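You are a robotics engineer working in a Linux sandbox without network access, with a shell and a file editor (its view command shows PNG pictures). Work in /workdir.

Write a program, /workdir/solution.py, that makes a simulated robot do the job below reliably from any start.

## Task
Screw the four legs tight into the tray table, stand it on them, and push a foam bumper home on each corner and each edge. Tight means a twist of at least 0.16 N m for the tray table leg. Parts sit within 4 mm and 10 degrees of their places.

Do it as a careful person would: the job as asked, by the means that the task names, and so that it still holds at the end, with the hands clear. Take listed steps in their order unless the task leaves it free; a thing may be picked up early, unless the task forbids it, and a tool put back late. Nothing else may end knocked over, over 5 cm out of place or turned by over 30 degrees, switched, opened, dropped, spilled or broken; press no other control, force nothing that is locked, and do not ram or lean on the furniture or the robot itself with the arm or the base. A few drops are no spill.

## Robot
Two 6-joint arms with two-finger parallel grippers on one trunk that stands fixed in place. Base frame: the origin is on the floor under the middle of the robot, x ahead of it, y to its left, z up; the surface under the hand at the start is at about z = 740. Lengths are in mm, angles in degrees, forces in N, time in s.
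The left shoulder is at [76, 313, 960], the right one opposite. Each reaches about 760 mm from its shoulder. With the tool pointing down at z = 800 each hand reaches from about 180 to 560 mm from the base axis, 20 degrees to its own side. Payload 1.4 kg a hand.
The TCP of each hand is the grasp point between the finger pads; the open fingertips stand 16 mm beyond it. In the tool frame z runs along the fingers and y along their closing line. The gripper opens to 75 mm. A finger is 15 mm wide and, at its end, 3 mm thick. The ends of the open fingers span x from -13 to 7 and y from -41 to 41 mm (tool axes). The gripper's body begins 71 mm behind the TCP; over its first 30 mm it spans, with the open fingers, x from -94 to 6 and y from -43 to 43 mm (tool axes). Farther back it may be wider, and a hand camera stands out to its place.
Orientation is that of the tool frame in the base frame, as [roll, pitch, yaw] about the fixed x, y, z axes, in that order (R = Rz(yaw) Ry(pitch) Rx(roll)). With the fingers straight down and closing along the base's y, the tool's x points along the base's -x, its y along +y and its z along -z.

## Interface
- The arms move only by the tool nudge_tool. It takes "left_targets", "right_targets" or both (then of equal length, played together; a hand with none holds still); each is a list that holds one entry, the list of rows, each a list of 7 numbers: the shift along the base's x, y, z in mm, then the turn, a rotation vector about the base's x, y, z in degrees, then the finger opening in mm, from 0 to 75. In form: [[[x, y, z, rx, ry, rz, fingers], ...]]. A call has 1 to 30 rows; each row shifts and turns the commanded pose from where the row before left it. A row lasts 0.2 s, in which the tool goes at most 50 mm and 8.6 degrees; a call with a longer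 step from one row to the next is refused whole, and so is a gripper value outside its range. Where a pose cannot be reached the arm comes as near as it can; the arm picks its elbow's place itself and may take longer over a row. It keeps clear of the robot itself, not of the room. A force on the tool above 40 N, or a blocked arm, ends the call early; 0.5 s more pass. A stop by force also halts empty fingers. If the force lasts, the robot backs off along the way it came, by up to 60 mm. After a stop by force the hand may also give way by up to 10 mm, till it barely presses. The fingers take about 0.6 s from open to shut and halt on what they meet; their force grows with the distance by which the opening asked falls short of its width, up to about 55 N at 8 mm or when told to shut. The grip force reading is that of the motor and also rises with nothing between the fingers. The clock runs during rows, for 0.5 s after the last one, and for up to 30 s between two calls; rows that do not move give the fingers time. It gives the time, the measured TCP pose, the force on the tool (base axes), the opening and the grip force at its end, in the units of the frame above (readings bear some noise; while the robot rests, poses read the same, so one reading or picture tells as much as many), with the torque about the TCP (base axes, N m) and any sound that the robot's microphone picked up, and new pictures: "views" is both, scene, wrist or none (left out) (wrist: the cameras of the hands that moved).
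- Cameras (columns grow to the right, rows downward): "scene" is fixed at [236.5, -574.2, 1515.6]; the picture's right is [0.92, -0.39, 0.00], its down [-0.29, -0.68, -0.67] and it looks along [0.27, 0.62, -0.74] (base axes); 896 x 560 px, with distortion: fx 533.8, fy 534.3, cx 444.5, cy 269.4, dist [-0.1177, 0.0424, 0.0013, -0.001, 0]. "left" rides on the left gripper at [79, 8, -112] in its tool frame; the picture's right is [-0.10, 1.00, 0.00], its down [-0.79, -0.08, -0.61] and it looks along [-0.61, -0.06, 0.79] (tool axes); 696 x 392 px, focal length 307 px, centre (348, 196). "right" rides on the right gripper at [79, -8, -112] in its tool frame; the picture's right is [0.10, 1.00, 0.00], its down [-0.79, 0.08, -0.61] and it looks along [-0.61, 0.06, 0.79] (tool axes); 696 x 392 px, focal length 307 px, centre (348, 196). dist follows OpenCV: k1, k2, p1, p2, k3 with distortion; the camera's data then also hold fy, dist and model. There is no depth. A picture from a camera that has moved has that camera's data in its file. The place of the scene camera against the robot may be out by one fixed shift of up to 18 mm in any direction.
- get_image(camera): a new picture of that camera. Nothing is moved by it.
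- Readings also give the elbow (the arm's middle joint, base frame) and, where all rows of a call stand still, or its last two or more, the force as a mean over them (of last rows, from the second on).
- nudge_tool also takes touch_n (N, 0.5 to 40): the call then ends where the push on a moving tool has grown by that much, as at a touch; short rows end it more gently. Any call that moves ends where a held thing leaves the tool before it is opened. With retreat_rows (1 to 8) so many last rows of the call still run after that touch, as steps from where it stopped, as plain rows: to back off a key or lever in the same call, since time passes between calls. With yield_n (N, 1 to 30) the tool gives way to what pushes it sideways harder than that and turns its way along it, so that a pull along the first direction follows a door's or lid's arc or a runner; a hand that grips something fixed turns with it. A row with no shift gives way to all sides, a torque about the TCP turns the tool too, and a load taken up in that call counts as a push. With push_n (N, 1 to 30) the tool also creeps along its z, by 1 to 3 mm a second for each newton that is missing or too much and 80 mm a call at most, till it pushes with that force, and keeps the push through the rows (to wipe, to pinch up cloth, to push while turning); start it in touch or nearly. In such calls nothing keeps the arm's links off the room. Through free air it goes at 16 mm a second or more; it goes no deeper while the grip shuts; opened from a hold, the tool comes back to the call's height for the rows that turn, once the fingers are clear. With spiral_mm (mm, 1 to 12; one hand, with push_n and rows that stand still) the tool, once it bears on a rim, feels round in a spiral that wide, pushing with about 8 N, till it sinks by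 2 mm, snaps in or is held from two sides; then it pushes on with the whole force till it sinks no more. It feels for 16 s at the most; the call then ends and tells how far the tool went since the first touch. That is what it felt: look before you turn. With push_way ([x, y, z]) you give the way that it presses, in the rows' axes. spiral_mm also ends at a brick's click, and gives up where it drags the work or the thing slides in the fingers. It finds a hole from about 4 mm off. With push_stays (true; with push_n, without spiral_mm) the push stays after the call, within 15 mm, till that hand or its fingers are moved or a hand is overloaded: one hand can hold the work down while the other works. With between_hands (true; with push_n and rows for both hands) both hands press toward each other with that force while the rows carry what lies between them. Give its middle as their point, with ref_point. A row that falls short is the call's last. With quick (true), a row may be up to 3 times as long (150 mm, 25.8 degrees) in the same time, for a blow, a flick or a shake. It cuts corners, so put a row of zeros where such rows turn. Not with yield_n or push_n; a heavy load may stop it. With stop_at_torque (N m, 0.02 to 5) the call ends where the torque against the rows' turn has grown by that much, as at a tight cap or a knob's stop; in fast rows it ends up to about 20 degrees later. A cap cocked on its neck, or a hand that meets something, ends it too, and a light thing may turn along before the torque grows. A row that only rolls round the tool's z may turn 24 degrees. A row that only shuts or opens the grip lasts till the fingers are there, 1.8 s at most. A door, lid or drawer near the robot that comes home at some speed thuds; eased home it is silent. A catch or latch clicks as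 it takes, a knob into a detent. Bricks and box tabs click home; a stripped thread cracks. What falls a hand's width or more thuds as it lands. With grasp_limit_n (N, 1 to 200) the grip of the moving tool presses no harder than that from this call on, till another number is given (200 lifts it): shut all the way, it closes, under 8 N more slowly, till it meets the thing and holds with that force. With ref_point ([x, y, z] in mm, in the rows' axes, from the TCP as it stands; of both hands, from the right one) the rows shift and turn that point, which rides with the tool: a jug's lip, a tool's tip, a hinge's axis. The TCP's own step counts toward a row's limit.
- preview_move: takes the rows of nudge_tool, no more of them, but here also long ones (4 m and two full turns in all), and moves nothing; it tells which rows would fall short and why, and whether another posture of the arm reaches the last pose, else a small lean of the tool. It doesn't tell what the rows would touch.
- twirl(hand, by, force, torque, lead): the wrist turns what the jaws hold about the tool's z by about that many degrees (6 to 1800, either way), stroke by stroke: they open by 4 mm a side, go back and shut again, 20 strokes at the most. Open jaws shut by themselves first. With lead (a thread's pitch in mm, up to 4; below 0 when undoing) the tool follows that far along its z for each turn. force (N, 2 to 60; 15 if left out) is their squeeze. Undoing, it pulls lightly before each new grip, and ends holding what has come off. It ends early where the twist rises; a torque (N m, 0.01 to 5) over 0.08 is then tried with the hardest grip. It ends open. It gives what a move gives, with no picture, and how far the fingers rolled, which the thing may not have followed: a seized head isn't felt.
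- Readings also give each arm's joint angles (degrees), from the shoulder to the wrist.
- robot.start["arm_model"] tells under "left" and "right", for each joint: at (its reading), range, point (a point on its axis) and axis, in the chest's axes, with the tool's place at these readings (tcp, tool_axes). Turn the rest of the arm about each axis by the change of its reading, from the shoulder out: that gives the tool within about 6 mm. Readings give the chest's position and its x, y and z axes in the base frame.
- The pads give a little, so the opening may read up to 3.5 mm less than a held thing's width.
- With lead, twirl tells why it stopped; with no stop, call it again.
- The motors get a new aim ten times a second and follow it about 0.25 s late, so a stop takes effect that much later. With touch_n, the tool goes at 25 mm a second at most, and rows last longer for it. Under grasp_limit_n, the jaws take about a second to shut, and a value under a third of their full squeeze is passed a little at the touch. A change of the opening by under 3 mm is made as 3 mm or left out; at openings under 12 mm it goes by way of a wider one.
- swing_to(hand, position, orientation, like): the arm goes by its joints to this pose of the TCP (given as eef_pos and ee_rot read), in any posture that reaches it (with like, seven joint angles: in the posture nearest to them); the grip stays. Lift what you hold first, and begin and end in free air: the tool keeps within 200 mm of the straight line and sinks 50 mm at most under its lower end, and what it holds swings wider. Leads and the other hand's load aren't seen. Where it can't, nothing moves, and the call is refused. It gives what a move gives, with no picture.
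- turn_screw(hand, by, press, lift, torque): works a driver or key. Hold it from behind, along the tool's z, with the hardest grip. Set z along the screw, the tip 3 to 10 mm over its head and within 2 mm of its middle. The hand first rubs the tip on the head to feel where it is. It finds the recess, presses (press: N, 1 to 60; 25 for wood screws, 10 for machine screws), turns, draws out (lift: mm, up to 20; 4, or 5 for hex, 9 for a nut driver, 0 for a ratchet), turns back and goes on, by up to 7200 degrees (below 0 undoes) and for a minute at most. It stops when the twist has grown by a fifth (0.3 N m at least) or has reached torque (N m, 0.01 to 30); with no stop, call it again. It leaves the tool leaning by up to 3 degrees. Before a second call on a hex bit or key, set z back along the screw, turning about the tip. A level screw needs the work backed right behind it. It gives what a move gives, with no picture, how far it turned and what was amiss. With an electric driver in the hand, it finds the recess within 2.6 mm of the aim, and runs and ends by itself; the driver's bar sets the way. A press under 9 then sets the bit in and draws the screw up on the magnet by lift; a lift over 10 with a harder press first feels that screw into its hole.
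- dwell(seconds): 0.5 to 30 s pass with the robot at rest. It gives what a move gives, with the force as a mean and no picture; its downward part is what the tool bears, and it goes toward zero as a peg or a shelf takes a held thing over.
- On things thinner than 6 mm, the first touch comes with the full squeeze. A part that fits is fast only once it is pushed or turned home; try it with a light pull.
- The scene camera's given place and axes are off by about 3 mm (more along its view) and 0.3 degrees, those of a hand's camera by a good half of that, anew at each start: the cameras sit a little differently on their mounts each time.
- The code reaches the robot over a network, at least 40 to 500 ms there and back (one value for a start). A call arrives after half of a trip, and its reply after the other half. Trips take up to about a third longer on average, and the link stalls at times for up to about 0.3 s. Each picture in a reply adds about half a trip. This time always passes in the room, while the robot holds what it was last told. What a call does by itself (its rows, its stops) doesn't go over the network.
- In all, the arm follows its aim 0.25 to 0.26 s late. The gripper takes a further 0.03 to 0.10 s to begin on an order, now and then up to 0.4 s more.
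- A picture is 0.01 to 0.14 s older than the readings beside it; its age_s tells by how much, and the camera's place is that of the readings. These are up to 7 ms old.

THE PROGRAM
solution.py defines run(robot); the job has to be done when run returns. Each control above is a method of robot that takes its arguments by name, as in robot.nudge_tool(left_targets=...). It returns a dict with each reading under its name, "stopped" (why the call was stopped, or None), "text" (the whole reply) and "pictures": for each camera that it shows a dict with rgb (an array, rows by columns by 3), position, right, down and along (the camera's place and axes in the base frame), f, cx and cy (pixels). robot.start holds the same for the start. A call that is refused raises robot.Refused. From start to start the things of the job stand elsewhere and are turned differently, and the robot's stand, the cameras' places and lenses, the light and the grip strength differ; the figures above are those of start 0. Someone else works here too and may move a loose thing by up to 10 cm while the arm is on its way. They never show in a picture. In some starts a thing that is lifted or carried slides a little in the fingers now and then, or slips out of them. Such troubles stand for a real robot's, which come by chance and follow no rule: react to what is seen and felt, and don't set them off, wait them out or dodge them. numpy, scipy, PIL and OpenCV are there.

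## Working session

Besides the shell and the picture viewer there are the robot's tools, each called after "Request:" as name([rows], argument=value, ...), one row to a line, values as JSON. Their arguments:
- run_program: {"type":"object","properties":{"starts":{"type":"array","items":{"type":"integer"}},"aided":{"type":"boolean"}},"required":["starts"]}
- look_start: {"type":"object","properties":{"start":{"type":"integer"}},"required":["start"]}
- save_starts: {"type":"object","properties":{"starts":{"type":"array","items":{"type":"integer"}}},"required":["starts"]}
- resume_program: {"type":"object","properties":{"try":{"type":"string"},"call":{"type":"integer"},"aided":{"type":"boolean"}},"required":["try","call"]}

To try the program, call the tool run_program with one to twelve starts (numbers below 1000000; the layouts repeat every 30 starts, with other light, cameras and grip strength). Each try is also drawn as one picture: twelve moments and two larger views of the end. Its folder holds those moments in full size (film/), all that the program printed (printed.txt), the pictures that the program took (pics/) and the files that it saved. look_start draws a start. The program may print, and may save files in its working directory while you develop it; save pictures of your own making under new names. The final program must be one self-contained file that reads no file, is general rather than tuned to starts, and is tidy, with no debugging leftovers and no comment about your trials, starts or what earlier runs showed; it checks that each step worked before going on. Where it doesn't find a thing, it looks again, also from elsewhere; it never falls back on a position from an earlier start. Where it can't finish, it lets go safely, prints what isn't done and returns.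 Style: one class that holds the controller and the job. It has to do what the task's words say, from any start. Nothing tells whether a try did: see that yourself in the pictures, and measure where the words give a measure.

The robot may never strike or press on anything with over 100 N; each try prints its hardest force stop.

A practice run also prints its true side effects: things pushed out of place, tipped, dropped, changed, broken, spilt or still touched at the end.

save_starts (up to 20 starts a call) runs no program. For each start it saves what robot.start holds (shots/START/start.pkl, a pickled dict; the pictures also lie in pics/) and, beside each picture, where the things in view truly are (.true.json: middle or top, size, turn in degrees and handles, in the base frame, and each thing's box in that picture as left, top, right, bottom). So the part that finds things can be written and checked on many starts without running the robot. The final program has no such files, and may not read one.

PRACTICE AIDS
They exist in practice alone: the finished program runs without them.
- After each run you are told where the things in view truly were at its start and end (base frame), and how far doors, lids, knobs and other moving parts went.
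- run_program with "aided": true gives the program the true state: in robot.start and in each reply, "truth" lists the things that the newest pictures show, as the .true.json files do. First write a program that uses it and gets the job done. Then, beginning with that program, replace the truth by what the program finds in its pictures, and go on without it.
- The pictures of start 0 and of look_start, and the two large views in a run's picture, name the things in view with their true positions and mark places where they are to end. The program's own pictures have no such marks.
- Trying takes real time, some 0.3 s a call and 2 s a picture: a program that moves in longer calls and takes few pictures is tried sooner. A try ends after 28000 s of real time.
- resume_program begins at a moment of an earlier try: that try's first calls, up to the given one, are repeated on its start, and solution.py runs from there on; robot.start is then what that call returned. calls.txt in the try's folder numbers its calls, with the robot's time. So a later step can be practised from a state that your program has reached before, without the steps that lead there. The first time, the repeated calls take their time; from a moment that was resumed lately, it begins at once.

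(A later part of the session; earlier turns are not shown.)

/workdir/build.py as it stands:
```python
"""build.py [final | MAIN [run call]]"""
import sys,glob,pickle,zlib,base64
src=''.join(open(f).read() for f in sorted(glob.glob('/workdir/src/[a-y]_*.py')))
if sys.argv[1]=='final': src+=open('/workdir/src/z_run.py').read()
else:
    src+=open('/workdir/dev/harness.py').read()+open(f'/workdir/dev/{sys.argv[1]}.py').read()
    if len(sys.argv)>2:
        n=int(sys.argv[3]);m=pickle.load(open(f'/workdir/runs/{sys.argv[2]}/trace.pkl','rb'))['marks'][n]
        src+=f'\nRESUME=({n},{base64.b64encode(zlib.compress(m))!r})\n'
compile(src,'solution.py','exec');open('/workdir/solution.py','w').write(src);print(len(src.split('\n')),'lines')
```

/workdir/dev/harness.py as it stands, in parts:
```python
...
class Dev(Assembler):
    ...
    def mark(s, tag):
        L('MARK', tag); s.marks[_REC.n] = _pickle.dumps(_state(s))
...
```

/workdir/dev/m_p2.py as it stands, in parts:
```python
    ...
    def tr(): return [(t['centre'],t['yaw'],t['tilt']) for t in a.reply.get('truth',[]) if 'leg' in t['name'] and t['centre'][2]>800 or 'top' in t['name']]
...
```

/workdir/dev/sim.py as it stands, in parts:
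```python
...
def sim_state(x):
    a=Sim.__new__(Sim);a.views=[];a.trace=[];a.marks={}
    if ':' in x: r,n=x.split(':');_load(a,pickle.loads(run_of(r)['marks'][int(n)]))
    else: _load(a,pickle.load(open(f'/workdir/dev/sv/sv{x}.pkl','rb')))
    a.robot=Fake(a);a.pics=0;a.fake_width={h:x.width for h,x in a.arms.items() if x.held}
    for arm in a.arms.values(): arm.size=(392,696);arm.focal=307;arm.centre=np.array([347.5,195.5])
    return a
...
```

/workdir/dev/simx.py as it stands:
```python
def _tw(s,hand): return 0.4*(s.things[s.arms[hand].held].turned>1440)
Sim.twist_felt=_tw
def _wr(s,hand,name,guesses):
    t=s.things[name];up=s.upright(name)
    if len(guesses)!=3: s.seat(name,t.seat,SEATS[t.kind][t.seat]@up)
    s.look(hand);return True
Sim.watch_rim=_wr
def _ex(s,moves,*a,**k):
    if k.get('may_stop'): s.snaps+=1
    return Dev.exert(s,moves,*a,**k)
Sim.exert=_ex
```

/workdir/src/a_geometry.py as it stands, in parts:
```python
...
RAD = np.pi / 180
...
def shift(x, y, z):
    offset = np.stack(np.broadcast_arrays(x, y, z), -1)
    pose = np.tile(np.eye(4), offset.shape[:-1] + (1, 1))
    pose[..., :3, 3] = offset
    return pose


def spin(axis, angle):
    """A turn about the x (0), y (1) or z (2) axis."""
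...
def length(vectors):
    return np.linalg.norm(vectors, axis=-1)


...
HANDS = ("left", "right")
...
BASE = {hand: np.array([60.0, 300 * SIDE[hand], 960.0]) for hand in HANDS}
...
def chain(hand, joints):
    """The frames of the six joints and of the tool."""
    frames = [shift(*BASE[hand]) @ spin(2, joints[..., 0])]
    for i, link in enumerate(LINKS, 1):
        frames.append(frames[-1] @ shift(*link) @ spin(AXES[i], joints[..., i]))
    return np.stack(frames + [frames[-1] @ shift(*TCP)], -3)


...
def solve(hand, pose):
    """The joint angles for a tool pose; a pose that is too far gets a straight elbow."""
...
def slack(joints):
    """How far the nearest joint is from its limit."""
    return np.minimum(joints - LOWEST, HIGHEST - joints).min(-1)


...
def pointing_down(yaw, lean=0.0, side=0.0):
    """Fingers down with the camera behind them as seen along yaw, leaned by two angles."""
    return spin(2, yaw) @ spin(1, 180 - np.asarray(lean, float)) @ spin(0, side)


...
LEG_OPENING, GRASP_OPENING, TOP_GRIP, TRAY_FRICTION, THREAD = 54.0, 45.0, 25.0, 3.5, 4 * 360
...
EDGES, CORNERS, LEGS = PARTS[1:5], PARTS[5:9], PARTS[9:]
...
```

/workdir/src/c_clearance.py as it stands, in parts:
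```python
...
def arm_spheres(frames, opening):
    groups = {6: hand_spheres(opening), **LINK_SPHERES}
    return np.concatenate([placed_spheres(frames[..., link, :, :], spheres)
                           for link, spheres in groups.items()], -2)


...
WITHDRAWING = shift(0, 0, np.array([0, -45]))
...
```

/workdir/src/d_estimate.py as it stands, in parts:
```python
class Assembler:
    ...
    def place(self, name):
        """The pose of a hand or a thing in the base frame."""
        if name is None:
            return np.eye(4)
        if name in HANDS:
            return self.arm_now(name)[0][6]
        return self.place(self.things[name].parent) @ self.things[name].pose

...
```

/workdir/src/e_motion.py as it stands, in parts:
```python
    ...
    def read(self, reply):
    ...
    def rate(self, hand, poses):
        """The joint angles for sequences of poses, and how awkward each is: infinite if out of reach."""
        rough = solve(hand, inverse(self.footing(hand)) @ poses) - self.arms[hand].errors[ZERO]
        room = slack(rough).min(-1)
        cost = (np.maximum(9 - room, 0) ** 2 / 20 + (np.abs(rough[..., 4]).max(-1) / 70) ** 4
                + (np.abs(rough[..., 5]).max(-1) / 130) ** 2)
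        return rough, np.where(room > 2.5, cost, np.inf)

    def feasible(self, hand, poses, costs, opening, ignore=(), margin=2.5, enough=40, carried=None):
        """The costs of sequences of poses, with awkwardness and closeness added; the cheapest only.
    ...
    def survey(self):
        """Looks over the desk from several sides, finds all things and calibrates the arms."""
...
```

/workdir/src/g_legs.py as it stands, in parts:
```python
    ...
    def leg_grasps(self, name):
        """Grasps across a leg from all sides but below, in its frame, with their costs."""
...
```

```bash
cd /workdir; ls dev dev/sv; ls shots | tr '\n' ' '; grep -l "survey()" dev/m_*.py; cat dev/lib.py | head -40; ls runs | tr '\n' ' '
```

```text
dev:
all.sh
bk.py
bl.py
c0.py
c1.py
cal16.pkl
cal22.pkl
calb16.pkl
calb22.pkl
call.py
ed.py
f0.py
f1.py
f2.py
f3.py
f4.py
g0.py
g1.py
guard.py
harness.py
inh.py
jl.py
k1.py
kp.py
lagfit.py
lib.py
m_b1.py
m_b2.py
m_b3.py
m_b4.py
m_b5.py
m_dbg.py
m_legs.py
m_p1.py
m_p2.py
m_p3.py
m_p4.py
m_p5.py
m_survey.py
m_t1.py
m_t2.py
m_x.py
m_y.py
mock.py
mont.py
ov.py
p1.py
p2.py
plib.py
res.py
res2.py
s1.py
s2.py
s3.py
s4.py
s5.py
s6.py
sim.py
simx.py
src_0
src_1
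sv
t1.py
t2.py
t3.py
t4.py
t5.py
t6.py
t7.py
tr.py
v0.py
v1.py
x.py

dev/sv:
sv0.pkl
sv1.pkl
sv12.pkl
sv14.pkl
sv16.pkl
sv17.pkl
sv19.pkl
sv22.pkl
sv25.pkl
sv5.pkl
sv8.pkl
sv9.pkl
0 1 10 11 12 13 14 15 16 17 18 19 2 20 21 22 23 24 25 26 27 28 29 3 4 5 6 7 8 9 dev/m_legs.py
dev/m_p1.py
dev/m_survey.py
import sys,pickle,json,time,glob,os
os.chdir('/tmp')
src=''.join(open(f).read() for f in sorted(glob.glob('/workdir/src/[a-y]_*.py')))+open('/workdir/dev/harness.py').read()
exec(src)
os.chdir('/workdir')
def L(*a): 
    if VERB: print(*a)
VERB=False
def run_of(r): return pickle.load(open(f'/workdir/runs/{r}/trace.pkl','rb'))
def with_pics(r,d):
    files=sorted(glob.glob(f'/workdir/runs/{r}/pics/*_*.png'),key=lambda f:int(os.path.basename(f).split('_')[0]))
    byhand={h:[f for f in files if f.endswith(h+'.png') and not os.path.basename(f).startswith('000')] for h in HANDS+('scene',)}
    for c in d['calls'][::-1]:
        for h,p in c['pictures'].items():
            if byhand[h]: p['file']=byhand[h].pop()
    return d
def rgb_of(p): return cv2.imread(p['file'])[...,::-1].copy()
class Replay:
    class Refused(Exception): pass
    def __init__(s,r):
        s.d=with_pics(r,run_of(r));s.start=s.d['start'];s.i=0
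    def __getattr__(s,name):
        def call(**k):
            c=dict(s.d['calls'][s.i]);s.i+=1
            assert c['call'][0]==name
            c['pictures']={h:dict(p,rgb=rgb_of(p)) for h,p in c['pictures'].items()}
            return c
        return call
def state_at(d,n,pick=None):
    a=Dev.__new__(Dev);a.views=[];a.trace=[];a.marks={};_load(a,pickle.loads(d['marks'][n]));return a
def all_truth(d,upto=10**9):
    T={}
    for c in [d['start']]+[c for c in d['calls'] if c['n']<=upto]:
        for t in c.get('truth') or []: T[t['name'],tuple(np.round(np.array(t['centre'])/8))]=t
    return list(T.values())
def compare(a,T):
    B=[t for t in T if 'board' in t['name']][0];b=a.place('board');Bt=shift(*B['centre'][:2],746)@spin(2,wrapped(B['yaw']+90,180));out=[]
    for n in PARTS+['leaflet']:
        if n not in a.things or a.things[n].lost: out.append(f'{_short(n)}:MISSING');continue
        k=a.things[n].kind;M=Bt@inverse(b)@a.place(n);c=_centre(k,M)
002_start1 004_start0 005_start16 005_start22 006_start16 006_start22 007_start0 007_start1 007_start12 007_start14 007_start16 007_start17 007_start19 007_start22 007_start25 007_start5 007_start8 007_start9 008_start22 009_start22 010_start22 011_start22 012_start22 013_start22 014_start22 015_start22 016_start22 017_start22 018_start22 019_start22 020_start22 021_start22 022_start22 023_start22 024_start22 025_start22 026_start22 027_start22 028_start22 029_start22 030_start22 031_start22 032_start22 033_start22 034_start22 035_start22 036_start22 037_start22 038_start22 039_start22 040_start22 041_start22 042_start22 043_start22 044_start22 045_start22 046_start22 047_start22 048_start22 049_start22 050_start22 
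```

```bash
cd /workdir; cat dev/m_survey.py; ls shots/0 shots/0/pics; python3 - <<'EOF'
import json,glob,numpy as np
for s in range(30):
    T={}
    for f in glob.glob(f'shots/{s}/pics/*.true.json')+glob.glob(f'shots/{s}/*.true.json'):
        j=json.load(open(f)); j=j if isinstance(j,list) else j.get('things',j)
        for t in j: T[t['name'],tuple(t['centre'])]=t
    T=list(T.values()); b=[t for t in T if 'board' in t['name']][0]; tr=[t for t in T if 'top' in t['name']][0]
    out=[]
    for t in T:
        if 'leg' in t['name']:
            c=np.array(t['centre']); d=c[:2]-[60,300*np.sign(c[1])]; r=np.hypot(*d); a=(t['yaw']-np.degrees(np.arctan2(d[1],d[0]))+90)%180-90
            out.append(f"({c[0]:.0f},{c[1]:.0f},{c[2]-746:.0f}) r{r:.0f} a{a:.0f}"+('*' if r>600 else ''))
    print(s,'b',b['centre'][:2],'t',tr['centre'][:2],tr['yaw'],'|',' | '.join(out))
EOF
```

```text
def main(a):
    a.survey(); a.mark('surveyed')
    for h in HANDS: a.look(h)
shots/0:
pics
start.pkl

shots/0/pics:
000_left.json
000_left.png
000_left.true.json
000_right.json
000_right.png
000_right.true.json
000_scene.json
000_scene.png
000_scene.true.json
0 b [460.0, 60.0] t [460.0, 60.0] -90.0 | (553,462,15) r519 a-45 | (754,419,10) r704 a-15* | (553,269,16) r494 a90 | (571,352,16) r514 a-42
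1 b [460.0, 10.0] t [453.0, 21.0] 175.0 | (632,401,15) r581 a-5 | (535,184,16) r489 a-8 | (593,339,16) r534 a-38 | (590,251,16) r532 a28
2 b [360.0, -40.0] t [360.0, -40.0] -90.0 | (507,170,15) r466 a9 | (354,388,14) r307 a-13 | (462,328,16) r403 a-61 | (213,442,10) r209 a57
3 b [460.0, -90.0] t [460.0, -90.0] -90.0 | (640,57,14) r629 a-62* | (589,165,15) r546 a2 | (658,226,10) r603 a-87* | (517,315,15) r457 a41
4 b [410.0, 110.0] t [410.0, 110.0] -90.0 | (416,525,15) r421 a-37 | (572,203,15) r521 a47 | (583,89,15) r564 a69 | (513,523,15) r505 a76
5 b [360.0, 60.0] t [360.0, 60.0] -90.0 | (406,440,15) r373 a-66 | (580,20,10) r591 a3 | (405,385,65) r355 a-2 | (482,381,16) r430 a21
6 b [360.0, 110.0] t [360.0, 110.0] -90.0 | (547,486,14) r521 a83 | (396,598,10) r449 a45 | (555,151,13) r517 a-0 | (519,272,16) r460 a-2
7 b [410.0, -40.0] t [346.0, -53.0] 93.0 | (545,278,15) r485 a-71 | (565,337,15) r506 a-85 | (457,247,16) r401 a20 | (435,388,14) r385 a-9
8 b [360.0, 60.0] t [358.0, 12.0] 177.0 | (346,177,15) r311 a87 | (517,385,15) r465 a-67 | (519,196,15) r471 a-84 | (422,359,16) r367 a-37
9 b [460.0, -40.0] t [442.0, -51.0] 82.0 | (695,113,9) r662 a0* | (601,373,15) r546 a9 | (710,46,10) r698 a8* | (621,272,15) r562 a66
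10 b [360.0, 110.0] t [310.0, 109.0] -90.0 | (524,506,15) r508 a65 | (401,413,15) r359 a-6 | (572,440,13) r531 a39 | (420,496,16) r410 a-5
11 b [360.0, 60.0] t [330.0, 56.0] 88.0 | (414,359,15) r359 a-89 | (286,473,15) r285 a-43 | (528,84,15) r515 a-4 | (530,412,15) r483 a37
12 b [460.0, 110.0] t [460.0, 110.0] -90.0 | (705,117,10) r670 a1* | (622,376,15) r567 a-19 | (304,143,16) r290 a43 | (424,537,14) r434 a-41
13 b [410.0, -40.0] t [410.0, -40.0] -90.0 | (614,121,12) r582 a46 | (477,355,15) r421 a-75 | (555,235,15) r499 a66 | (575,33,15) r580 a68
14 b [410.0, 110.0] t [444.0, 110.0] 0.0 | (509,292,15) r449 a-68 | (457,376,15) r404 a18 | (468,522,15) r464 a87 | (228,215,14) r188 a-81
15 b [460.0, -40.0] t [460.0, -40.0] -90.0 | (536,365,15) r480 a-35 | (627,124,15) r594 a42 | (630,190,15) r581 a41 | (557,233,16) r501 a-30
16 b [360.0, -90.0] t [360.0, -90.0] -90.0 | (626,155,10) r584 a-23 | (551,20,13) r565 a54 | (574,-80,11) r559 a9 | (605,79,33) r588 a-16
17 b [460.0, 60.0] t [471.0, 25.0] 9.0 | (753,330,10) r694 a-34* | (618,298,15) r558 a67 | (527,192,16) r479 a87 | (388,192,16) r345 a-69
18 b [410.0, 60.0] t [410.0, 60.0] -90.0 | (248,129,15) r254 a10 | (566,124,15) r536 a5 | (672,282,10) r612 a-15* | (505,277,16) r446 a-56
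19 b [510.0, -90.0] t [484.0, -111.0] 88.0 | (661,-21,16) r663 a87* | (617,254,16) r559 a48 | (649,88,16) r626 a-2* | (578,155,16) r538 a-1
20 b [360.0, 60.0] t [360.0, 60.0] -90.0 | (559,31,9) r567 a23 | (511,285,15) r451 a-9 | (575,162,10) r533 a-11 | (447,292,15) r387 a19
21 b [360.0, -40.0] t [313.0, -53.0] 86.0 | (400,380,15) r349 a33 | (414,304,15) r354 a45 | (537,220,15) r484 a-81 | (513,336,15) r454 a-65
22 b [360.0, 10.0] t [360.0, 10.0] -90.0 | (498,287,15) r438 a-83 | (468,377,15) r415 a73 | (446,215,65) r395 a28 | (507,191,16) r460 a17
23 b [360.0, -40.0] t [380.0, -65.0] -178.0 | (423,119,15) r406 a80 | (421,289,15) r361 a45 | (584,156,10) r543 a-4 | (418,361,15) r363 a34
24 b [460.0, 10.0] t [460.0, 10.0] -90.0 | (609,-80,15) r591 a-33 | (663,329,13) r604 a63* | (627,216,15) r573 a-18 | (626,382,15) r572 a52
25 b [460.0, 160.0] t [460.0, 160.0] -90.0 | (587,557,15) r586 a-84 | (658,495,10) r629 a68* | (311,179,15) r279 a5 | (678,321,9) r618 a-21*
26 b [460.0, 10.0] t [461.0, 20.0] -169.0 | (631,239,15) r574 a-56 | (635,308,15) r575 a83 | (615,398,15) r564 a-87 | (524,385,16) r472 a-0
27 b [460.0, 60.0] t [460.0, 60.0] -90.0 | (641,461,14) r603 a64* | (566,469,15) r533 a-70 | (555,295,16) r495 a2 | (633,100,15) r607 a46*
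28 b [360.0, 60.0] t [360.0, 60.0] -90.0 | (508,444,15) r471 a-90 | (411,402,15) r366 a-42 | (338,480,15) r331 a-38 | (551,352,13) r494 a69
29 b [360.0, 60.0] t [390.0, 58.0] -93.0 | (471,365,15) r416 a-84 | (549,331,14) r490 a-75 | (453,297,15) r393 a74 | (410,451,15) r381 a-55
```

```bash
cd /workdir; cat > dev/x.py <<'EOF'
exec(open('/workdir/dev/lib.py').read())
for roll in (0,45,70,90):
  for h in (4,10,30):
    out=[]
    for lean in range(35,80,5):
        r=np.arange(560,780,2.)
        poses=shift(60+r,300,740+h)@pointing_down(0,lean)@spin(2,roll)@shift(0,0,-16)
        q=solve('left',poses); ok=slack(q)>2
        sp=arm_spheres(chain('left',q),0 if roll else 40)[:,34:]
        low=(sp[...,2]-sp[...,3]).min(-1)-740
        i=np.flatnonzero(ok)
        out.append(f"{lean}:{r[i[-1]]:.0f}/{low[i[-1]]:.0f}" if len(i) else f'{lean}:-')
    print(roll,h,' '.join(out))
print(q[i[-1]])
EOF
python3 dev/x.py; sed -n '/^def chain/,/^def from_readings/p' src/a_geometry.py | head -90
```

```text
0 4 35:646/39 40:666/25 45:684/11 50:702/-3 55:718/-17 60:732/-32 65:744/-46 70:754/-60 75:760/-75
0 10 35:646/45 40:666/31 45:686/17 50:702/3 55:718/-11 60:732/-26 65:744/-40 70:754/-54 75:762/-69
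0 30 35:644/65 40:664/51 45:684/37 50:702/23 55:720/9 60:734/-6 65:746/-20 70:758/-34 75:764/-49
45 4 35:656/54 40:674/42 45:694/30 50:710/17 55:724/4 60:736/-9 65:748/-23 70:754/-36 75:760/-50
45 10 35:656/60 40:674/48 45:694/36 50:710/23 55:724/10 60:738/-3 65:748/-17 70:756/-30 75:760/-44
45 30 35:654/80 40:674/68 45:694/56 50:710/43 55:726/30 60:740/17 65:750/3 70:760/-10 75:766/-24
70 4 35:668/57 40:686/50 45:704/43 50:718/35 55:732/26 60:742/18 65:750/6 70:756/-6 75:760/-19
70 10 35:668/63 40:686/56 45:704/49 50:718/41 55:732/32 60:744/24 65:752/12 70:758/-0 75:760/-13
70 30 35:668/83 40:686/76 45:704/69 50:720/61 55:734/52 60:746/44 65:754/32 70:762/20 75:766/7
90 4 35:680/54 40:698/47 45:714/39 50:726/31 55:738/23 60:748/14 65:754/5 70:758/-4 75:758/-14
90 10 35:680/60 40:698/53 45:714/45 50:728/37 55:740/29 60:748/20 65:756/11 70:760/2 75:760/-8
90 30 35:680/80 40:698/73 45:714/65 50:728/57 55:742/49 60:752/40 65:760/31 70:764/22 75:766/12
[ -4.3 100.2  21.3 -16.4  -4.1  88.9]
def chain(hand, joints):
    """The frames of the six joints and of the tool."""
    frames = [shift(*BASE[hand]) @ spin(2, joints[..., 0])]
    for i, link in enumerate(LINKS, 1):
        frames.append(frames[-1] @ shift(*link) @ spin(AXES[i], joints[..., i]))
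    return np.stack(frames + [frames[-1] @ shift(*TCP)], -3)


def tool(hand, joints):
    return chain(hand, joints)[..., 6, :, :]


def solve(hand, pose):
    """The joint angles for a tool pose; a pose that is too far gets a straight elbow."""
    x, y, z = np.moveaxis((pose @ inverse(shift(*TCP)))[..., :3, 3] - BASE[hand], -1, 0)
    swivel = np.arctan2(y, x) / RAD
    local = spin(2, -swivel) @ pose
    pitch = (np.arctan2(local[..., 0, 2], local[..., 2, 2]) / RAD + 60) % 360 - 60
    side = np.arcsin(np.clip(-local[..., 1, 2], -1, 1)) / RAD
    roll = np.arctan2(local[..., 1, 0], local[..., 1, 1]) / RAD
    out, up = np.hypot(x, y) - 20 - 74 * np.sin(pitch * RAD), z - 74 * np.cos(pitch * RAD)
    fore = np.hypot(60, 245)
    bend = np.arccos(np.clip((out ** 2 + up ** 2 - 264 ** 2 - fore ** 2) / (528 * fore), -1, 1))
    shoulder = (np.arctan2(out, up) - np.arctan2(fore * np.sin(bend), 264 + fore * np.cos(bend)))
    shoulder, elbow = shoulder / RAD, (bend + np.arctan2(60, 245)) / RAD
    return np.stack([swivel, shoulder, elbow, pitch - shoulder - elbow, side, roll], -1)


def slack(joints):
    """How far the nearest joint is from its limit."""
    return np.minimum(joints - LOWEST, HIGHEST - joints).min(-1)


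def joint_axes(frames):
    return np.stack([frames[..., i, :3, axis] for i, axis in enumerate(AXES)], -2)


def torques(frames, point, force):
    """The joint torques, in N m, of a force that acts at a point."""
    lever = np.asarray(point)[..., None, :] - frames[..., :6, :3, 3]
    moment = np.cross(lever, np.asarray(force, float)[..., None, :])
    return (joint_axes(frames) * moment).sum(-1) / 1000


def own_weight(frames):
    """The joint torques from the weight of the arm."""
    masses = ((1, 1.5, (0, 0, 132)), (2, 1.0, (-30, 0, 122)), (3, 0.45, (0, 0, 37)),
              (4, 0.4, (0, 0, 15)), (5, 0.75, (8, 0, 65)))
    return sum(torques(frames, (frames[..., link, :, :] @ shift(*middle))[..., :3, 3],
                       -9.81 * mass * Z) * (np.arange(6) <= link) for link, mass, middle in masses)


def from_readings(hand, angles):
```

Request:
look_start(start=0)

```text
time: 0.0
left_eef_pos: [242.6, 483.7, 1001.4]
left_ee_rot: [179.6, 0.3, -179.2]
left_ft_force: [-0.4, 0.1, 0.0]
left_ft_torque: [0.02, 0.0, -0.02]
left_grip_width: 75.0
left_finger_force: 0.0
left_joint angles: [-39.0, 4.0, 0.0, 95.5, 80.0, 90.1, -38.2]
left_elbow: [90.1, 323.9, 1223.1]
right_eef_pos: [266.4, -54.4, 961.2]
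right_ee_rot: [-179.9, 0.3, -179.1]
right_ft_force: [0.5, -0.1, 0.4]
right_ft_torque: [0.0, -0.01, -0.02]
right_grip_width: 75.0
right_finger_force: 0.0
right_joint angles: [44.6, 17.3, 0.0, 88.9, 73.7, 90.2, 43.7]
right_elbow: [129.8, -231.1, 1212.0]
chest position: [-0.0, -0.1, 959.8]
chest axes: [[1.0, 0.0, 0.0], [0.0, 1.0, 0.0], [0.0, 0.0, 1.0]]
pictures: runs/051_start0/pics/000_scene.png, runs/051_start0/pics/000_right.png, runs/051_start0/pics/000_left.png
```

```bash
cd /workdir; grep -n "LOWEST, HIGHEST =\|^LOWEST\|^HIGHEST" src/a_geometry.py; cat > dev/x.py <<'EOF'
import sys;sys.argv=['x']
exec(open('/workdir/dev/sim.py').read())
for s in ('0','9','12','17','19','25'):
    a=sim_state(s)
    for n in LEGS:
        P=a.place(n); r=min(length((P[:3,3]-BASE[h])[:2]) for h in HANDS)
        if r<600: continue
        g,c=a.leg_grasps(n); out=[]
        for h in HANDS:
            poses=(P@g)[:,None]@WITHDRAWING
            reach=np.isfinite(a.rate(h,poses)[1]); f=a.feasible(h,poses,c,GRASP_OPENING,[n],margin=1.5,enough=3000)
            out.append((h,len(g),int(reach.sum()),int(np.isfinite(f).sum()),round(float(f.min()),1)))
            if np.isfinite(f.min()): i=np.argmin(f); out.append((g[i][:3,3].round(),round(np.arccos(-(P@g[i])[2,2])/RAD)))
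        print(s,n,P[:3,3],P[:3,2],round(r),out)
EOF
python3 dev/x.py; python3 dev/sim.py m_legs 0 9 12 17 2>&1 | grep -E "==|Error"
```

```text
109:LOWEST = np.array([-146, -86, 16, -87.5, -84, -117.0])
110:HIGHEST = np.array([146, 116, 173, 87.5, 84, 117.0])
0 leg 3 [755.9 426.2 755.3] [-0.1 -1.  -0. ] 707 [('left', 3271, 0, 0, inf), ('right', 3271, 0, 0, inf)]
9 leg 2 [698.1 113.9 754.7] [ 0.3  1.  -0. ] 665 [('left', 2921, 0, 0, inf), ('right', 2921, 0, 0, inf)]
9 leg 4 [710.7  47.3 754.9] [ 0.2  1.  -0. ] 698 [('left', 3015, 0, 0, inf), ('right', 3015, 0, 0, inf)]
12 leg 3 [702.2 131.1 754.6] [ 0.3  1.  -0. ] 664 [('left', 2803, 0, 0, inf), ('right', 2803, 0, 0, inf)]
17 leg 2 [752.7 337.5 755.2] [-0.5 -0.9 -0. ] 694 [('left', 3022, 0, 0, inf), ('right', 3022, 0, 0, inf)]
19 leg 1 [674.5 -17.5 760.6] [ 0.4 -0.9 -0. ] 676 [('left', 3289, 16, 0, inf), ('right', 3289, 0, 0, inf)]
19 leg 2 [662.3  90.9 761.5] [-0.9  0.4 -0. ] 638 [('left', 3364, 304, 37, 2.1), (array([ 1.,  4., -2.]), 34), ('right', 3364, 0, 0, inf)]
25 leg 1 [670.5 318.9 755.2] [-0.3 -0.9 -0. ] 611 [('left', 3090, 195, 143, 3.4), (array([-1.,  7., 25.]), 35), ('right', 3090, 0, 0, inf)]
25 leg 4 [649.6 493.3 755.5] [-0.1 -1.   0. ] 620 [('left', 2642, 96, 11, 5.1), (array([  1.,   9., -32.]), 25), ('right', 2642, 0, 0, inf)]
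AttributeError: 'types.SimpleNamespace' object has no attribute 'rows'
== 0 calls 0 pics 0 t 0 cpu 0
AttributeError: 'types.SimpleNamespace' object has no attribute 'rows'
== 9 calls 0 pics 0 t 0 cpu 0
AttributeError: 'types.SimpleNamespace' object has no attribute 'rows'
== 12 calls 0 pics 0 t 0 cpu 0
AttributeError: 'types.SimpleNamespace' object has no attribute 'rows'
== 17 calls 0 pics 0 t 0 cpu 0
```

```bash
cd /workdir; cat > dev/m_survey.py <<'EOF'
def main(a):
    a.survey(); a.mark('surveyed')
EOF
python3 build.py m_survey
```

```text
2591 lines
```

Request:
run_program(starts=[0,1,2,3,4,5,6,7,8,9], aided=true)

```text
start 0: the program ran to its end; ended at 29 s after 12 calls; force stops 0; side effects: none; picture: runs/052_start0/film.png
truly, at the start (base frame, mm): tray table top middle [460.0, 60.0, 760.0], turned -90.0 degrees; tray table leg middle [553.0, 462.0, 761.0], turned -27.0 degrees; tray table leg middle [754.0, 419.0, 756.0], turned -5.0 degrees; tray table leg middle [553.0, 269.0, 762.0], turned -94.0 degrees; tray table leg middle [571.0, 352.0, 762.0], turned -36.0 degrees; corner bumper middle [421.0, 294.0, 762.0], turned 45.0 degrees; corner bumper middle [421.0, 394.0, 762.0], turned 45.0 degrees; corner bumper middle [331.0, 294.0, 762.0], turned 45.0 degrees; corner bumper middle [331.0, 394.0, 762.0], turned 45.0 degrees; long edge bumper middle [460.0, -161.0, 762.0], turned 0.0 degrees; short edge bumper middle [380.0, -286.0, 762.0], turned 0.0 degrees; long edge bumper middle [460.0, -223.0, 762.0], turned 0.0 degrees; short edge bumper middle [540.0, -286.0, 762.0], turned 0.0 degrees; work board middle [460.0, 60.0, 743.0], turned -90.0 degrees
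truly, at the end (base frame, mm): tray table top middle [460.0, 60.0, 760.0], turned -90.0 degrees; tray table leg middle [553.0, 462.0, 761.0], turned -27.0 degrees; tray table leg middle [754.0, 419.0, 756.0], turned -5.0 degrees; tray table leg middle [571.0, 352.0, 762.0], turned -36.0 degrees; corner bumper middle [421.0, 394.0, 762.0], turned 45.0 degrees; corner bumper middle [331.0, 394.0, 762.0], turned 45.0 degrees; long edge bumper middle [460.0, -161.0, 762.0], turned 0.0 degrees; short edge bumper middle [380.0, -286.0, 762.0], turned 0.0 degrees; long edge bumper middle [460.0, -223.0, 762.0], turned 0.0 degrees; short edge bumper middle [540.0, -286.0, 762.0], turned 0.0 degrees; work board middle [460.0, 60.0, 743.0], turned -90.0 degrees; tray table leaflet middle [797.0, 21.0, 873.0], turned -81.0 degrees
calls 12 time 29.3 cpu 27 wall 126

start 1: the program ran to its end; ended at 34 s after 12 calls; force stops 0; side effects: none; picture: runs/052_start1/film.png
truly, at the start (base frame, mm): tray table top middle [453.0, 21.0, 760.0], turned 175.0 degrees; tray table leg middle [632.0, 401.0, 761.0], turned -175.0 degrees; tray table leg middle [535.0, 184.0, 762.0], turned 158.0 degrees; tray table leg middle [593.0, 339.0, 762.0], turned 146.0 degrees; tray table leg middle [590.0, 251.0, 762.0], turned -157.0 degrees; corner bumper middle [421.0, 244.0, 762.0], turned 45.0 degrees; corner bumper middle [421.0, 344.0, 762.0], turned 45.0 degrees; corner bumper middle [331.0, 244.0, 762.0], turned 45.0 degrees; corner bumper middle [331.0, 344.0, 762.0], turned 45.0 degrees; long edge bumper middle [460.0, -211.0, 762.0], turned 0.0 degrees; short edge bumper middle [380.0, -336.0, 762.0], turned 0.0 degrees; long edge bumper middle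 [460.0, -273.0, 762.0], turned 0.0 degrees; short edge bumper middle [540.0, -336.0, 762.0], turned 0.0 degrees; work board middle [460.0, 10.0, 743.0], turned -90.0 degrees
truly, at the end (base frame, mm): tray table top middle [453.0, 21.0, 760.0], turned 175.0 degrees; tray table leg middle [632.0, 401.0, 761.0], turned -175.0 degrees; tray table leg middle [535.0, 184.0, 762.0], turned 158.0 degrees; tray table leg middle [593.0, 339.0, 762.0], turned 146.0 degrees; tray table leg middle [590.0, 251.0, 762.0], turned -157.0 degrees; corner bumper middle [421.0, 244.0, 762.0], turned 45.0 degrees; corner bumper middle [421.0, 344.0, 762.0], turned 45.0 degrees; corner bumper middle [331.0, 244.0, 762.0], turned 45.0 degrees; corner bumper middle [331.0, 344.0, 762.0], turned 45.0 degrees; long edge bumper middle [460.0, -211.0, 762.0], turned 0.0 degrees; short edge bumper middle [380.0, -336.0, 762.0], turned 0.0 degrees; long edge bumper middle [460.0, -273.0, 762.0], turned 0.0 degrees; short edge bumper middle [540.0, -336.0, 762.0], turned 0.0 degrees; work board middle [460.0, 10.0, 743.0], turned -90.0 degrees; tray table leaflet middle [779.0, -66.0, 873.0], turned -89.0 degrees
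calls 12 time 33.7 cpu 27 wall 131

start 2: the program ran to its end; ended at 28 s after 12 calls; force stops 0; side effects: none; picture: runs/052_start2/film.png
truly, at the start (base frame, mm): tray table top middle [360.0, -40.0, 760.0], turned -90.0 degrees; tray table leg middle [507.0, 170.0, 761.0], turned 173.0 degrees; tray table leg middle [354.0, 388.0, 760.0], turned -176.0 degrees; tray table leg middle [462.0, 328.0, 762.0], turned -57.0 degrees; tray table leg middle [213.0, 442.0, 756.0], turned -80.0 degrees; corner bumper middle [321.0, 194.0, 762.0], turned 45.0 degrees; corner bumper middle [321.0, 294.0, 762.0], turned 45.0 degrees; corner bumper middle [231.0, 194.0, 762.0], turned 45.0 degrees; corner bumper middle [231.0, 294.0, 762.0], turned 45.0 degrees; long edge bumper middle [360.0, -261.0, 762.0], turned 0.0 degrees; short edge bumper middle [280.0, -386.0, 762.0], turned 0.0 degrees; long edge bumper middle [360.0, -323.0, 762.0], turned 0.0 degrees; short edge bumper middle [440.0, -386.0, 762.0], turned 0.0 degrees; work board middle [360.0, -40.0, 743.0], turned -90.0 degrees; tray table leaflet middle [728.0, -60.0, 873.0], turned -88.0 degrees
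truly, at the end (base frame, mm): tray table top middle [360.0, -40.0, 760.0], turned -90.0 degrees; tray table leg middle [507.0, 170.0, 761.0], turned 173.0 degrees; tray table leg middle [354.0, 388.0, 760.0], turned -176.0 degrees; tray table leg middle [462.0, 328.0, 762.0], turned -57.0 degrees; tray table leg middle [213.0, 442.0, 756.0], turned -80.0 degrees; corner bumper middle [321.0, 194.0, 762.0], turned 45.0 degrees; corner bumper middle [321.0, 294.0, 762.0], turned 45.0 degrees; corner bumper middle [231.0, 194.0, 762.0], turned 45.0 degrees; corner bumper middle [231.0, 294.0, 762.0], turned 45.0 degrees; long edge bumper middle [360.0, -261.0, 762.0], turned 0.0 degrees; short edge bumper middle [280.0, -386.0, 762.0], turned 0.0 degrees; long edge bumper middle [360.0, -323.0, 762.0], turned 0.0 degrees; short edge bumper middle [440.0, -386.0, 762.0], turned 0.0 degrees; work board middle [360.0, -40.0, 743.0], turned -90.0 degrees; tray table leaflet middle [728.0, -60.0, 873.0], turned -88.0 degrees
calls 12 time 27.8 cpu 27 wall 133

start 3: the program ran to its end; ended at 30 s after 12 calls; force stops 0; side effects: none; picture: runs/052_start3/film.png
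truly, at the start (base frame, mm): tray table top middle [460.0, -90.0, 760.0], turned -90.0 degrees; tray table leg middle [640.0, 57.0, 760.0], turned 95.0 degrees; tray table leg middle [589.0, 165.0, 761.0], turned 168.0 degrees; tray table leg middle [658.0, 226.0, 756.0], turned 86.0 degrees; tray table leg middle [517.0, 315.0, 761.0], turned -137.0 degrees; corner bumper middle [421.0, 144.0, 762.0], turned 45.0 degrees; corner bumper middle [421.0, 244.0, 762.0], turned 45.0 degrees; corner bumper middle [331.0, 144.0, 762.0], turned 45.0 degrees; corner bumper middle [331.0, 244.0, 762.0], turned 45.0 degrees; long edge bumper middle [460.0, -311.0, 762.0], turned 0.0 degrees; short edge bumper middle [380.0, -436.0, 762.0], turned 0.0 degrees; long edge bumper middle [460.0, -373.0, 762.0], turned 0.0 degrees; short edge bumper middle [540.0, -436.0, 762.0], turned 0.0 degrees; work board middle [460.0, -90.0, 743.0], turned -90.0 degrees
truly, at the end (base frame, mm): tray table top middle [460.0, -90.0, 760.0], turned -90.0 degrees; tray table leg middle [640.0, 57.0, 760.0], turned 95.0 degrees; tray table leg middle [589.0, 165.0, 761.0], turned 168.0 degrees; tray table leg middle [658.0, 226.0, 756.0], turned 86.0 degrees; tray table leg middle [517.0, 315.0, 761.0], turned -137.0 degrees; corner bumper middle [421.0, 144.0, 762.0], turned 45.0 degrees; corner bumper middle [421.0, 244.0, 762.0], turned 45.0 degrees; corner bumper middle [331.0, 144.0, 762.0], turned 45.0 degrees; corner bumper middle [331.0, 244.0, 762.0], turned 45.0 degrees; long edge bumper middle [460.0, -311.0, 762.0], turned 0.0 degrees; short edge bumper middle [380.0, -436.0, 762.0], turned 0.0 degrees; long edge bumper middle [460.0, -373.0, 762.0], turned 0.0 degrees;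 short edge bumper middle [540.0, -436.0, 762.0], turned 0.0 degrees; work board middle [460.0, -90.0, 743.0], turned -90.0 degrees; tray table leaflet middle [815.0, -126.0, 873.0], turned -92.0 degrees
calls 12 time 29.6 cpu 27 wall 138

start 4: the program ran to its end; ended at 30 s after 12 calls; force stops 0; side effects: none; picture: runs/052_start4/film.png
truly, at the start (base frame, mm): tray table top middle [410.0, 110.0, 760.0], turned -90.0 degrees; tray table leg middle [416.0, 525.0, 761.0], turned 175.0 degrees; tray table leg middle [572.0, 203.0, 761.0], turned -144.0 degrees; tray table leg middle [583.0, 89.0, 761.0], turned -133.0 degrees; tray table leg middle [513.0, 523.0, 761.0], turned 102.0 degrees; corner bumper middle [371.0, 344.0, 762.0], turned 45.0 degrees; corner bumper middle [371.0, 444.0, 762.0], turned 45.0 degrees; corner bumper middle [281.0, 344.0, 762.0], turned 45.0 degrees; corner bumper middle [281.0, 444.0, 762.0], turned 45.0 degrees; long edge bumper middle [410.0, -111.0, 762.0], turned 0.0 degrees; short edge bumper middle [330.0, -236.0, 762.0], turned 0.0 degrees; long edge bumper middle [410.0, -173.0, 762.0], turned 0.0 degrees; short edge bumper middle [490.0, -236.0, 762.0], turned 0.0 degrees; work board middle [410.0, 110.0, 743.0], turned -90.0 degrees
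truly, at the end (base frame, mm): tray table top middle [410.0, 110.0, 760.0], turned -90.0 degrees; tray table leg middle [416.0, 525.0, 761.0], turned 175.0 degrees; tray table leg middle [572.0, 203.0, 761.0], turned -144.0 degrees; tray table leg middle [583.0, 89.0, 761.0], turned -133.0 degrees; tray table leg middle [513.0, 523.0, 761.0], turned 102.0 degrees; corner bumper middle [371.0, 344.0, 762.0], turned 45.0 degrees; corner bumper middle [371.0, 444.0, 762.0], turned 45.0 degrees; corner bumper middle [281.0, 344.0, 762.0], turned 45.0 degrees; corner bumper middle [281.0, 444.0, 762.0], turned 45.0 degrees; long edge bumper middle [410.0, -111.0, 762.0], turned 0.0 degrees; short edge bumper middle [330.0, -236.0, 762.0], turned 0.0 degrees; long edge bumper middle [410.0, -173.0, 762.0], turned 0.0 degrees; short edge bumper middle [490.0, -236.0, 762.0], turned 0.0 degrees; work board middle [410.0, 110.0, 743.0], turned -90.0 degrees; tray table leaflet middle [769.0, 79.0, 873.0], turned -84.0 degrees
calls 12 time 29.8 cpu 26 wall 124

start 5: the program ran to its end; ended at 30 s after 12 calls; force stops 0; side effects: none; picture: runs/052_start5/film.png
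truly, at the start (base frame, mm): tray table top middle [360.0, 60.0, 760.0], turned -90.0 degrees; tray table leg middle [406.0, 440.0, 761.0], turned 136.0 degrees; tray table leg middle [580.0, 20.0, 756.0], turned 155.0 degrees; tray table leg middle [405.0, 385.0, 811.0], turned 12.0 degrees; tray table leg middle [482.0, 381.0, 762.0], turned -148.0 degrees; corner bumper middle [321.0, 294.0, 762.0], turned 45.0 degrees; corner bumper middle [321.0, 394.0, 762.0], turned 45.0 degrees; corner bumper middle [231.0, 294.0, 762.0], turned 45.0 degrees; corner bumper middle [231.0, 394.0, 762.0], turned 45.0 degrees; long edge bumper middle [360.0, -161.0, 762.0], turned 0.0 degrees; short edge bumper middle [280.0, -286.0, 762.0], turned 0.0 degrees; long edge bumper middle [360.0, -223.0, 762.0], turned 0.0 degrees; short edge bumper middle [440.0, -286.0, 762.0], turned 0.0 degrees; work board middle [360.0, 60.0, 743.0], turned -90.0 degrees; tray table leaflet middle [710.0, 86.0, 873.0], turned -96.0 degrees
truly, at the end (base frame, mm): tray table top middle [360.0, 60.0, 760.0], turned -90.0 degrees; tray table leg middle [406.0, 440.0, 761.0], turned 136.0 degrees; tray table leg middle [580.0, 20.0, 756.0], turned 155.0 degrees; tray table leg middle [405.0, 385.0, 811.0], turned 12.0 degrees; tray table leg middle [482.0, 381.0, 762.0], turned -148.0 degrees; corner bumper middle [321.0, 294.0, 762.0], turned 45.0 degrees; corner bumper middle [321.0, 394.0, 762.0], turned 45.0 degrees; corner bumper middle [231.0, 294.0, 762.0], turned 45.0 degrees; corner bumper middle [231.0, 394.0, 762.0], turned 45.0 degrees; long edge bumper middle [360.0, -161.0, 762.0], turned 0.0 degrees; short edge bumper middle [280.0, -286.0, 762.0], turned 0.0 degrees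; long edge bumper middle [360.0, -223.0, 762.0], turned 0.0 degrees; short edge bumper middle [440.0, -286.0, 762.0], turned 0.0 degrees; work board middle [360.0, 60.0, 743.0], turned -90.0 degrees; tray table leaflet middle [710.0, 86.0, 873.0], turned -96.0 degrees
calls 12 time 29.7 cpu 27 wall 138

start 6: the program ran to its end; ended at 30 s after 12 calls; force stops 0; side effects: none; picture: runs/052_start6/film.png
truly, at the start (base frame, mm): tray table top middle [360.0, 110.0, 760.0], turned -90.0 degrees; tray table leg middle [547.0, 486.0, 760.0], turned -76.0 degrees; tray table leg middle [396.0, 598.0, 756.0], turned -93.0 degrees; tray table leg middle [555.0, 151.0, 759.0], turned -17.0 degrees; tray table leg middle [519.0, 272.0, 762.0], turned -5.0 degrees; corner bumper middle [321.0, 344.0, 762.0], turned 45.0 degrees; corner bumper middle [321.0, 444.0, 762.0], turned 45.0 degrees; corner bumper middle [231.0, 344.0, 762.0], turned 45.0 degrees; corner bumper middle [231.0, 444.0, 762.0], turned 45.0 degrees; long edge bumper middle [360.0, -111.0, 762.0], turned 0.0 degrees; short edge bumper middle [280.0, -236.0, 762.0], turned 0.0 degrees; long edge bumper middle [360.0, -173.0, 762.0], turned 0.0 degrees; short edge bumper middle [440.0, -236.0, 762.0], turned 0.0 degrees; work board middle [360.0, 110.0, 743.0], turned -90.0 degrees; tray table leaflet middle [684.0, 120.0, 873.0], turned -90.0 degrees
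truly, at the end (base frame, mm): tray table top middle [360.0, 110.0, 760.0], turned -90.0 degrees; tray table leg middle [547.0, 486.0, 760.0], turned -76.0 degrees; tray table leg middle [396.0, 598.0, 756.0], turned -93.0 degrees; tray table leg middle [555.0, 151.0, 759.0], turned -17.0 degrees; tray table leg middle [519.0, 272.0, 762.0], turned -5.0 degrees; corner bumper middle [321.0, 344.0, 762.0], turned 45.0 degrees; corner bumper middle [321.0, 444.0, 762.0], turned 45.0 degrees; corner bumper middle [231.0, 344.0, 762.0], turned 45.0 degrees; corner bumper middle [231.0, 444.0, 762.0], turned 45.0 degrees; long edge bumper middle [360.0, -111.0, 762.0], turned 0.0 degrees; short edge bumper middle [280.0, -236.0, 762.0], turned 0.0 degrees; long edge bumper middle [360.0, -173.0, 762.0], turned 0.0 degrees; short edge bumper middle [440.0, -236.0, 762.0], turned 0.0 degrees; work board middle [360.0, 110.0, 743.0], turned -90.0 degrees; tray table leaflet middle [684.0, 120.0, 873.0], turned -90.0 degrees
calls 12 time 29.4 cpu 27 wall 138

start 7: the program ran to its end; ended at 29 s after 12 calls; force stops 0; side effects: none; picture: runs/052_start7/film.png
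truly, at the start (base frame, mm): tray table top middle [346.0, -53.0, 760.0], turned 93.0 degrees; tray table leg middle [545.0, 278.0, 761.0], turned 106.0 degrees; tray table leg middle [565.0, 337.0, 761.0], turned 99.0 degrees; tray table leg middle [457.0, 247.0, 762.0], turned -168.0 degrees; tray table leg middle [435.0, 388.0, 760.0], turned -176.0 degrees; corner bumper middle [371.0, 194.0, 762.0], turned 45.0 degrees; corner bumper middle [371.0, 294.0, 762.0], turned 45.0 degrees; corner bumper middle [281.0, 194.0, 762.0], turned 45.0 degrees; corner bumper middle [281.0, 294.0, 762.0], turned 45.0 degrees; long edge bumper middle [410.0, -261.0, 762.0], turned 0.0 degrees; short edge bumper middle [330.0, -386.0, 762.0], turned 0.0 degrees; long edge bumper middle [410.0, -323.0, 762.0], turned 0.0 degrees; short edge bumper middle [490.0, -386.0, 762.0], turned 0.0 degrees; work board middle [410.0, -40.0, 743.0], turned -90.0 degrees
truly, at the end (base frame, mm): tray table top middle [346.0, -53.0, 760.0], turned 93.0 degrees; tray table leg middle [545.0, 278.0, 761.0], turned 106.0 degrees; tray table leg middle [565.0, 337.0, 761.0], turned 99.0 degrees; tray table leg middle [457.0, 247.0, 762.0], turned -168.0 degrees; tray table leg middle [435.0, 388.0, 760.0], turned -176.0 degrees; corner bumper middle [371.0, 194.0, 762.0], turned 45.0 degrees; corner bumper middle [371.0, 294.0, 762.0], turned 45.0 degrees; corner bumper middle [281.0, 194.0, 762.0], turned 45.0 degrees; corner bumper middle [281.0, 294.0, 762.0], turned 45.0 degrees; long edge bumper middle [410.0, -261.0, 762.0], turned 0.0 degrees; short edge bumper middle [330.0, -386.0, 762.0], turned 0.0 degrees; short edge bumper middle [490.0, -386.0, 762.0], turned 0.0 degrees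; work board middle [410.0, -40.0, 743.0], turned -90.0 degrees; tray table leaflet middle [761.0, -32.0, 873.0], turned -91.0 degrees
calls 12 time 28.5 cpu 27 wall 126

start 8: the program ran to its end; ended at 29 s after 12 calls; force stops 0; side effects: none; picture: runs/052_start8/film.png
truly, at the start (base frame, mm): tray table top middle [358.0, 12.0, 760.0], turned 177.0 degrees; tray table leg middle [346.0, 177.0, 761.0], turned -116.0 degrees; tray table leg middle [517.0, 385.0, 761.0], turned -56.0 degrees; tray table leg middle [519.0, 196.0, 761.0], turned -97.0 degrees; tray table leg middle [422.0, 359.0, 762.0], turned 152.0 degrees; corner bumper middle [321.0, 294.0, 762.0], turned 45.0 degrees; corner bumper middle [321.0, 394.0, 762.0], turned 45.0 degrees; corner bumper middle [231.0, 294.0, 762.0], turned 45.0 degrees; corner bumper middle [231.0, 394.0, 762.0], turned 45.0 degrees; long edge bumper middle [360.0, -161.0, 762.0], turned 0.0 degrees; short edge bumper middle [280.0, -286.0, 762.0], turned 0.0 degrees; long edge bumper middle [360.0, -223.0, 762.0], turned 0.0 degrees; short edge bumper middle [440.0, -286.0, 762.0], turned 0.0 degrees; work board middle [360.0, 60.0, 743.0], turned -90.0 degrees; tray table leaflet middle [690.0, 79.0, 873.0], turned -88.0 degrees
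truly, at the end (base frame, mm): tray table top middle [358.0, 12.0, 760.0], turned 177.0 degrees; tray table leg middle [346.0, 177.0, 761.0], turned -116.0 degrees; tray table leg middle [517.0, 385.0, 761.0], turned -56.0 degrees; tray table leg middle [519.0, 196.0, 761.0], turned -97.0 degrees; tray table leg middle [422.0, 359.0, 762.0], turned 152.0 degrees; corner bumper middle [321.0, 294.0, 762.0], turned 45.0 degrees; corner bumper middle [321.0, 394.0, 762.0], turned 45.0 degrees; corner bumper middle [231.0, 294.0, 762.0], turned 45.0 degrees; corner bumper middle [231.0, 394.0, 762.0], turned 45.0 degrees; long edge bumper middle [360.0, -161.0, 762.0], turned 0.0 degrees; short edge bumper middle [280.0, -286.0, 762.0], turned 0.0 degrees; long edge bumper middle [360.0, -223.0, 762.0], turned 0.0 degrees; short edge bumper middle [440.0, -286.0, 762.0], turned 0.0 degrees; work board middle [360.0, 60.0, 743.0], turned -90.0 degrees; tray table leaflet middle [690.0, 79.0, 873.0], turned -88.0 degrees
calls 12 time 28.9 cpu 27 wall 135

start 9: the program ran to its end; ended at 31 s after 12 calls; force stops 0; side effects: none; picture: runs/052_start9/film.png
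truly, at the start (base frame, mm): tray table top middle [442.0, -51.0, 760.0], turned 82.0 degrees; tray table leg middle [695.0, 113.0, 755.0], turned 164.0 degrees; tray table leg middle [601.0, 373.0, 761.0], turned -163.0 degrees; tray table leg middle [710.0, 46.0, 756.0], turned 167.0 degrees; tray table leg middle [621.0, 272.0, 761.0], turned -117.0 degrees; corner bumper middle [421.0, 194.0, 762.0], turned 45.0 degrees; corner bumper middle [421.0, 294.0, 762.0], turned 45.0 degrees; corner bumper middle [331.0, 194.0, 762.0], turned 45.0 degrees; corner bumper middle [331.0, 294.0, 762.0], turned 45.0 degrees; long edge bumper middle [460.0, -261.0, 762.0], turned 0.0 degrees; short edge bumper middle [380.0, -386.0, 762.0], turned 0.0 degrees; long edge bumper middle [460.0, -323.0, 762.0], turned 0.0 degrees; short edge bumper middle [540.0, -386.0, 762.0], turned 0.0 degrees; work board middle [460.0, -40.0, 743.0], turned -90.0 degrees
truly, at the end (base frame, mm): tray table top middle [442.0, -51.0, 760.0], turned 82.0 degrees; tray table leg middle [695.0, 113.0, 755.0], turned 164.0 degrees; tray table leg middle [601.0, 373.0, 761.0], turned -163.0 degrees; tray table leg middle [710.0, 46.0, 756.0], turned 167.0 degrees; tray table leg middle [621.0, 272.0, 761.0], turned -117.0 degrees; corner bumper middle [421.0, 294.0, 762.0], turned 45.0 degrees; corner bumper middle [331.0, 294.0, 762.0], turned 45.0 degrees; long edge bumper middle [460.0, -261.0, 762.0], turned 0.0 degrees; short edge bumper middle [380.0, -386.0, 762.0], turned 0.0 degrees; long edge bumper middle [460.0, -323.0, 762.0], turned 0.0 degrees; short edge bumper middle [540.0, -386.0, 762.0], turned 0.0 degrees; work board middle [460.0, -40.0, 743.0], turned -90.0 degrees
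calls 12 time 31.0 cpu 27 wall 140
```

```bash
cd /workdir; sed -n '/^def compare/,$p' dev/lib.py
```

```text
def compare(a,T):
    B=[t for t in T if 'board' in t['name']][0];b=a.place('board');Bt=shift(*B['centre'][:2],746)@spin(2,wrapped(B['yaw']+90,180));out=[]
    for n in PARTS+['leaflet']:
        if n not in a.things or a.things[n].lost: out.append(f'{_short(n)}:MISSING');continue
        k=a.things[n].kind;M=Bt@inverse(b)@a.place(n);c=_centre(k,M)
        if k=='leaflet': c=M[:3,3]+[0,0,133]
        TT=[t for t in T if t['name']==_NAMES.get(k,'tray table leaflet')]
        if not TT: continue
        t=min(TT,key=lambda t:length(c-t['centre']));e=c-t['centre']
        if k=='leg':
            tilt=np.degrees(np.arccos(M[2,2]));ang=wrapped(heading(M[:3,2])-t['yaw']+90) if 10<t['tilt']<170 else 0
            out.append(f"{_short(n)}:{e[0]:.0f},{e[1]:.0f},{e[2]:.0f}/{tilt-t['tilt']:.0f}")
        elif k in('long bumper','short bumper'):
            if length(e)>2.5 or M[1,1]<.99: out.append(f"{_short(n)}:{e.round(0)} slot {M[:3,1].round(1)}")
        elif length(e)>(2.5 if k!='leaflet' else 12): out.append(f"{_short(n)}:{e.round(0)}")
    return ' '.join(out)+f" board {(b[:2,3]-Bt[:2,3]).round(0)}"
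def overlay(a,view,rgb,sc=2):
    im=cv2.resize(np.clip(rgb[...,::-1]*1.2,0,255).astype(np.uint8),None,fx=sc,fy=sc,interpolation=cv2.INTER_CUBIC)
    cam=a.camera(view.hand)
    for name,(P,n,col,sp,by) in a.outlines(view,[k for k,t in a.things.items() if not t.lost]).items():
        px=project(view,cam,carry(a.drawn(name),P));d,f=find_edges(view,px,n,col,by,np.full(len(P),2.6))
        for u,ok in zip(px,f&(np.abs(d)<1.6)): cv2.circle(im,(int((u[0]+.5)*sc),int((u[1]+.5)*sc)),1,(0,255,0) if ok else (0,0,255),-1)
    return im
```

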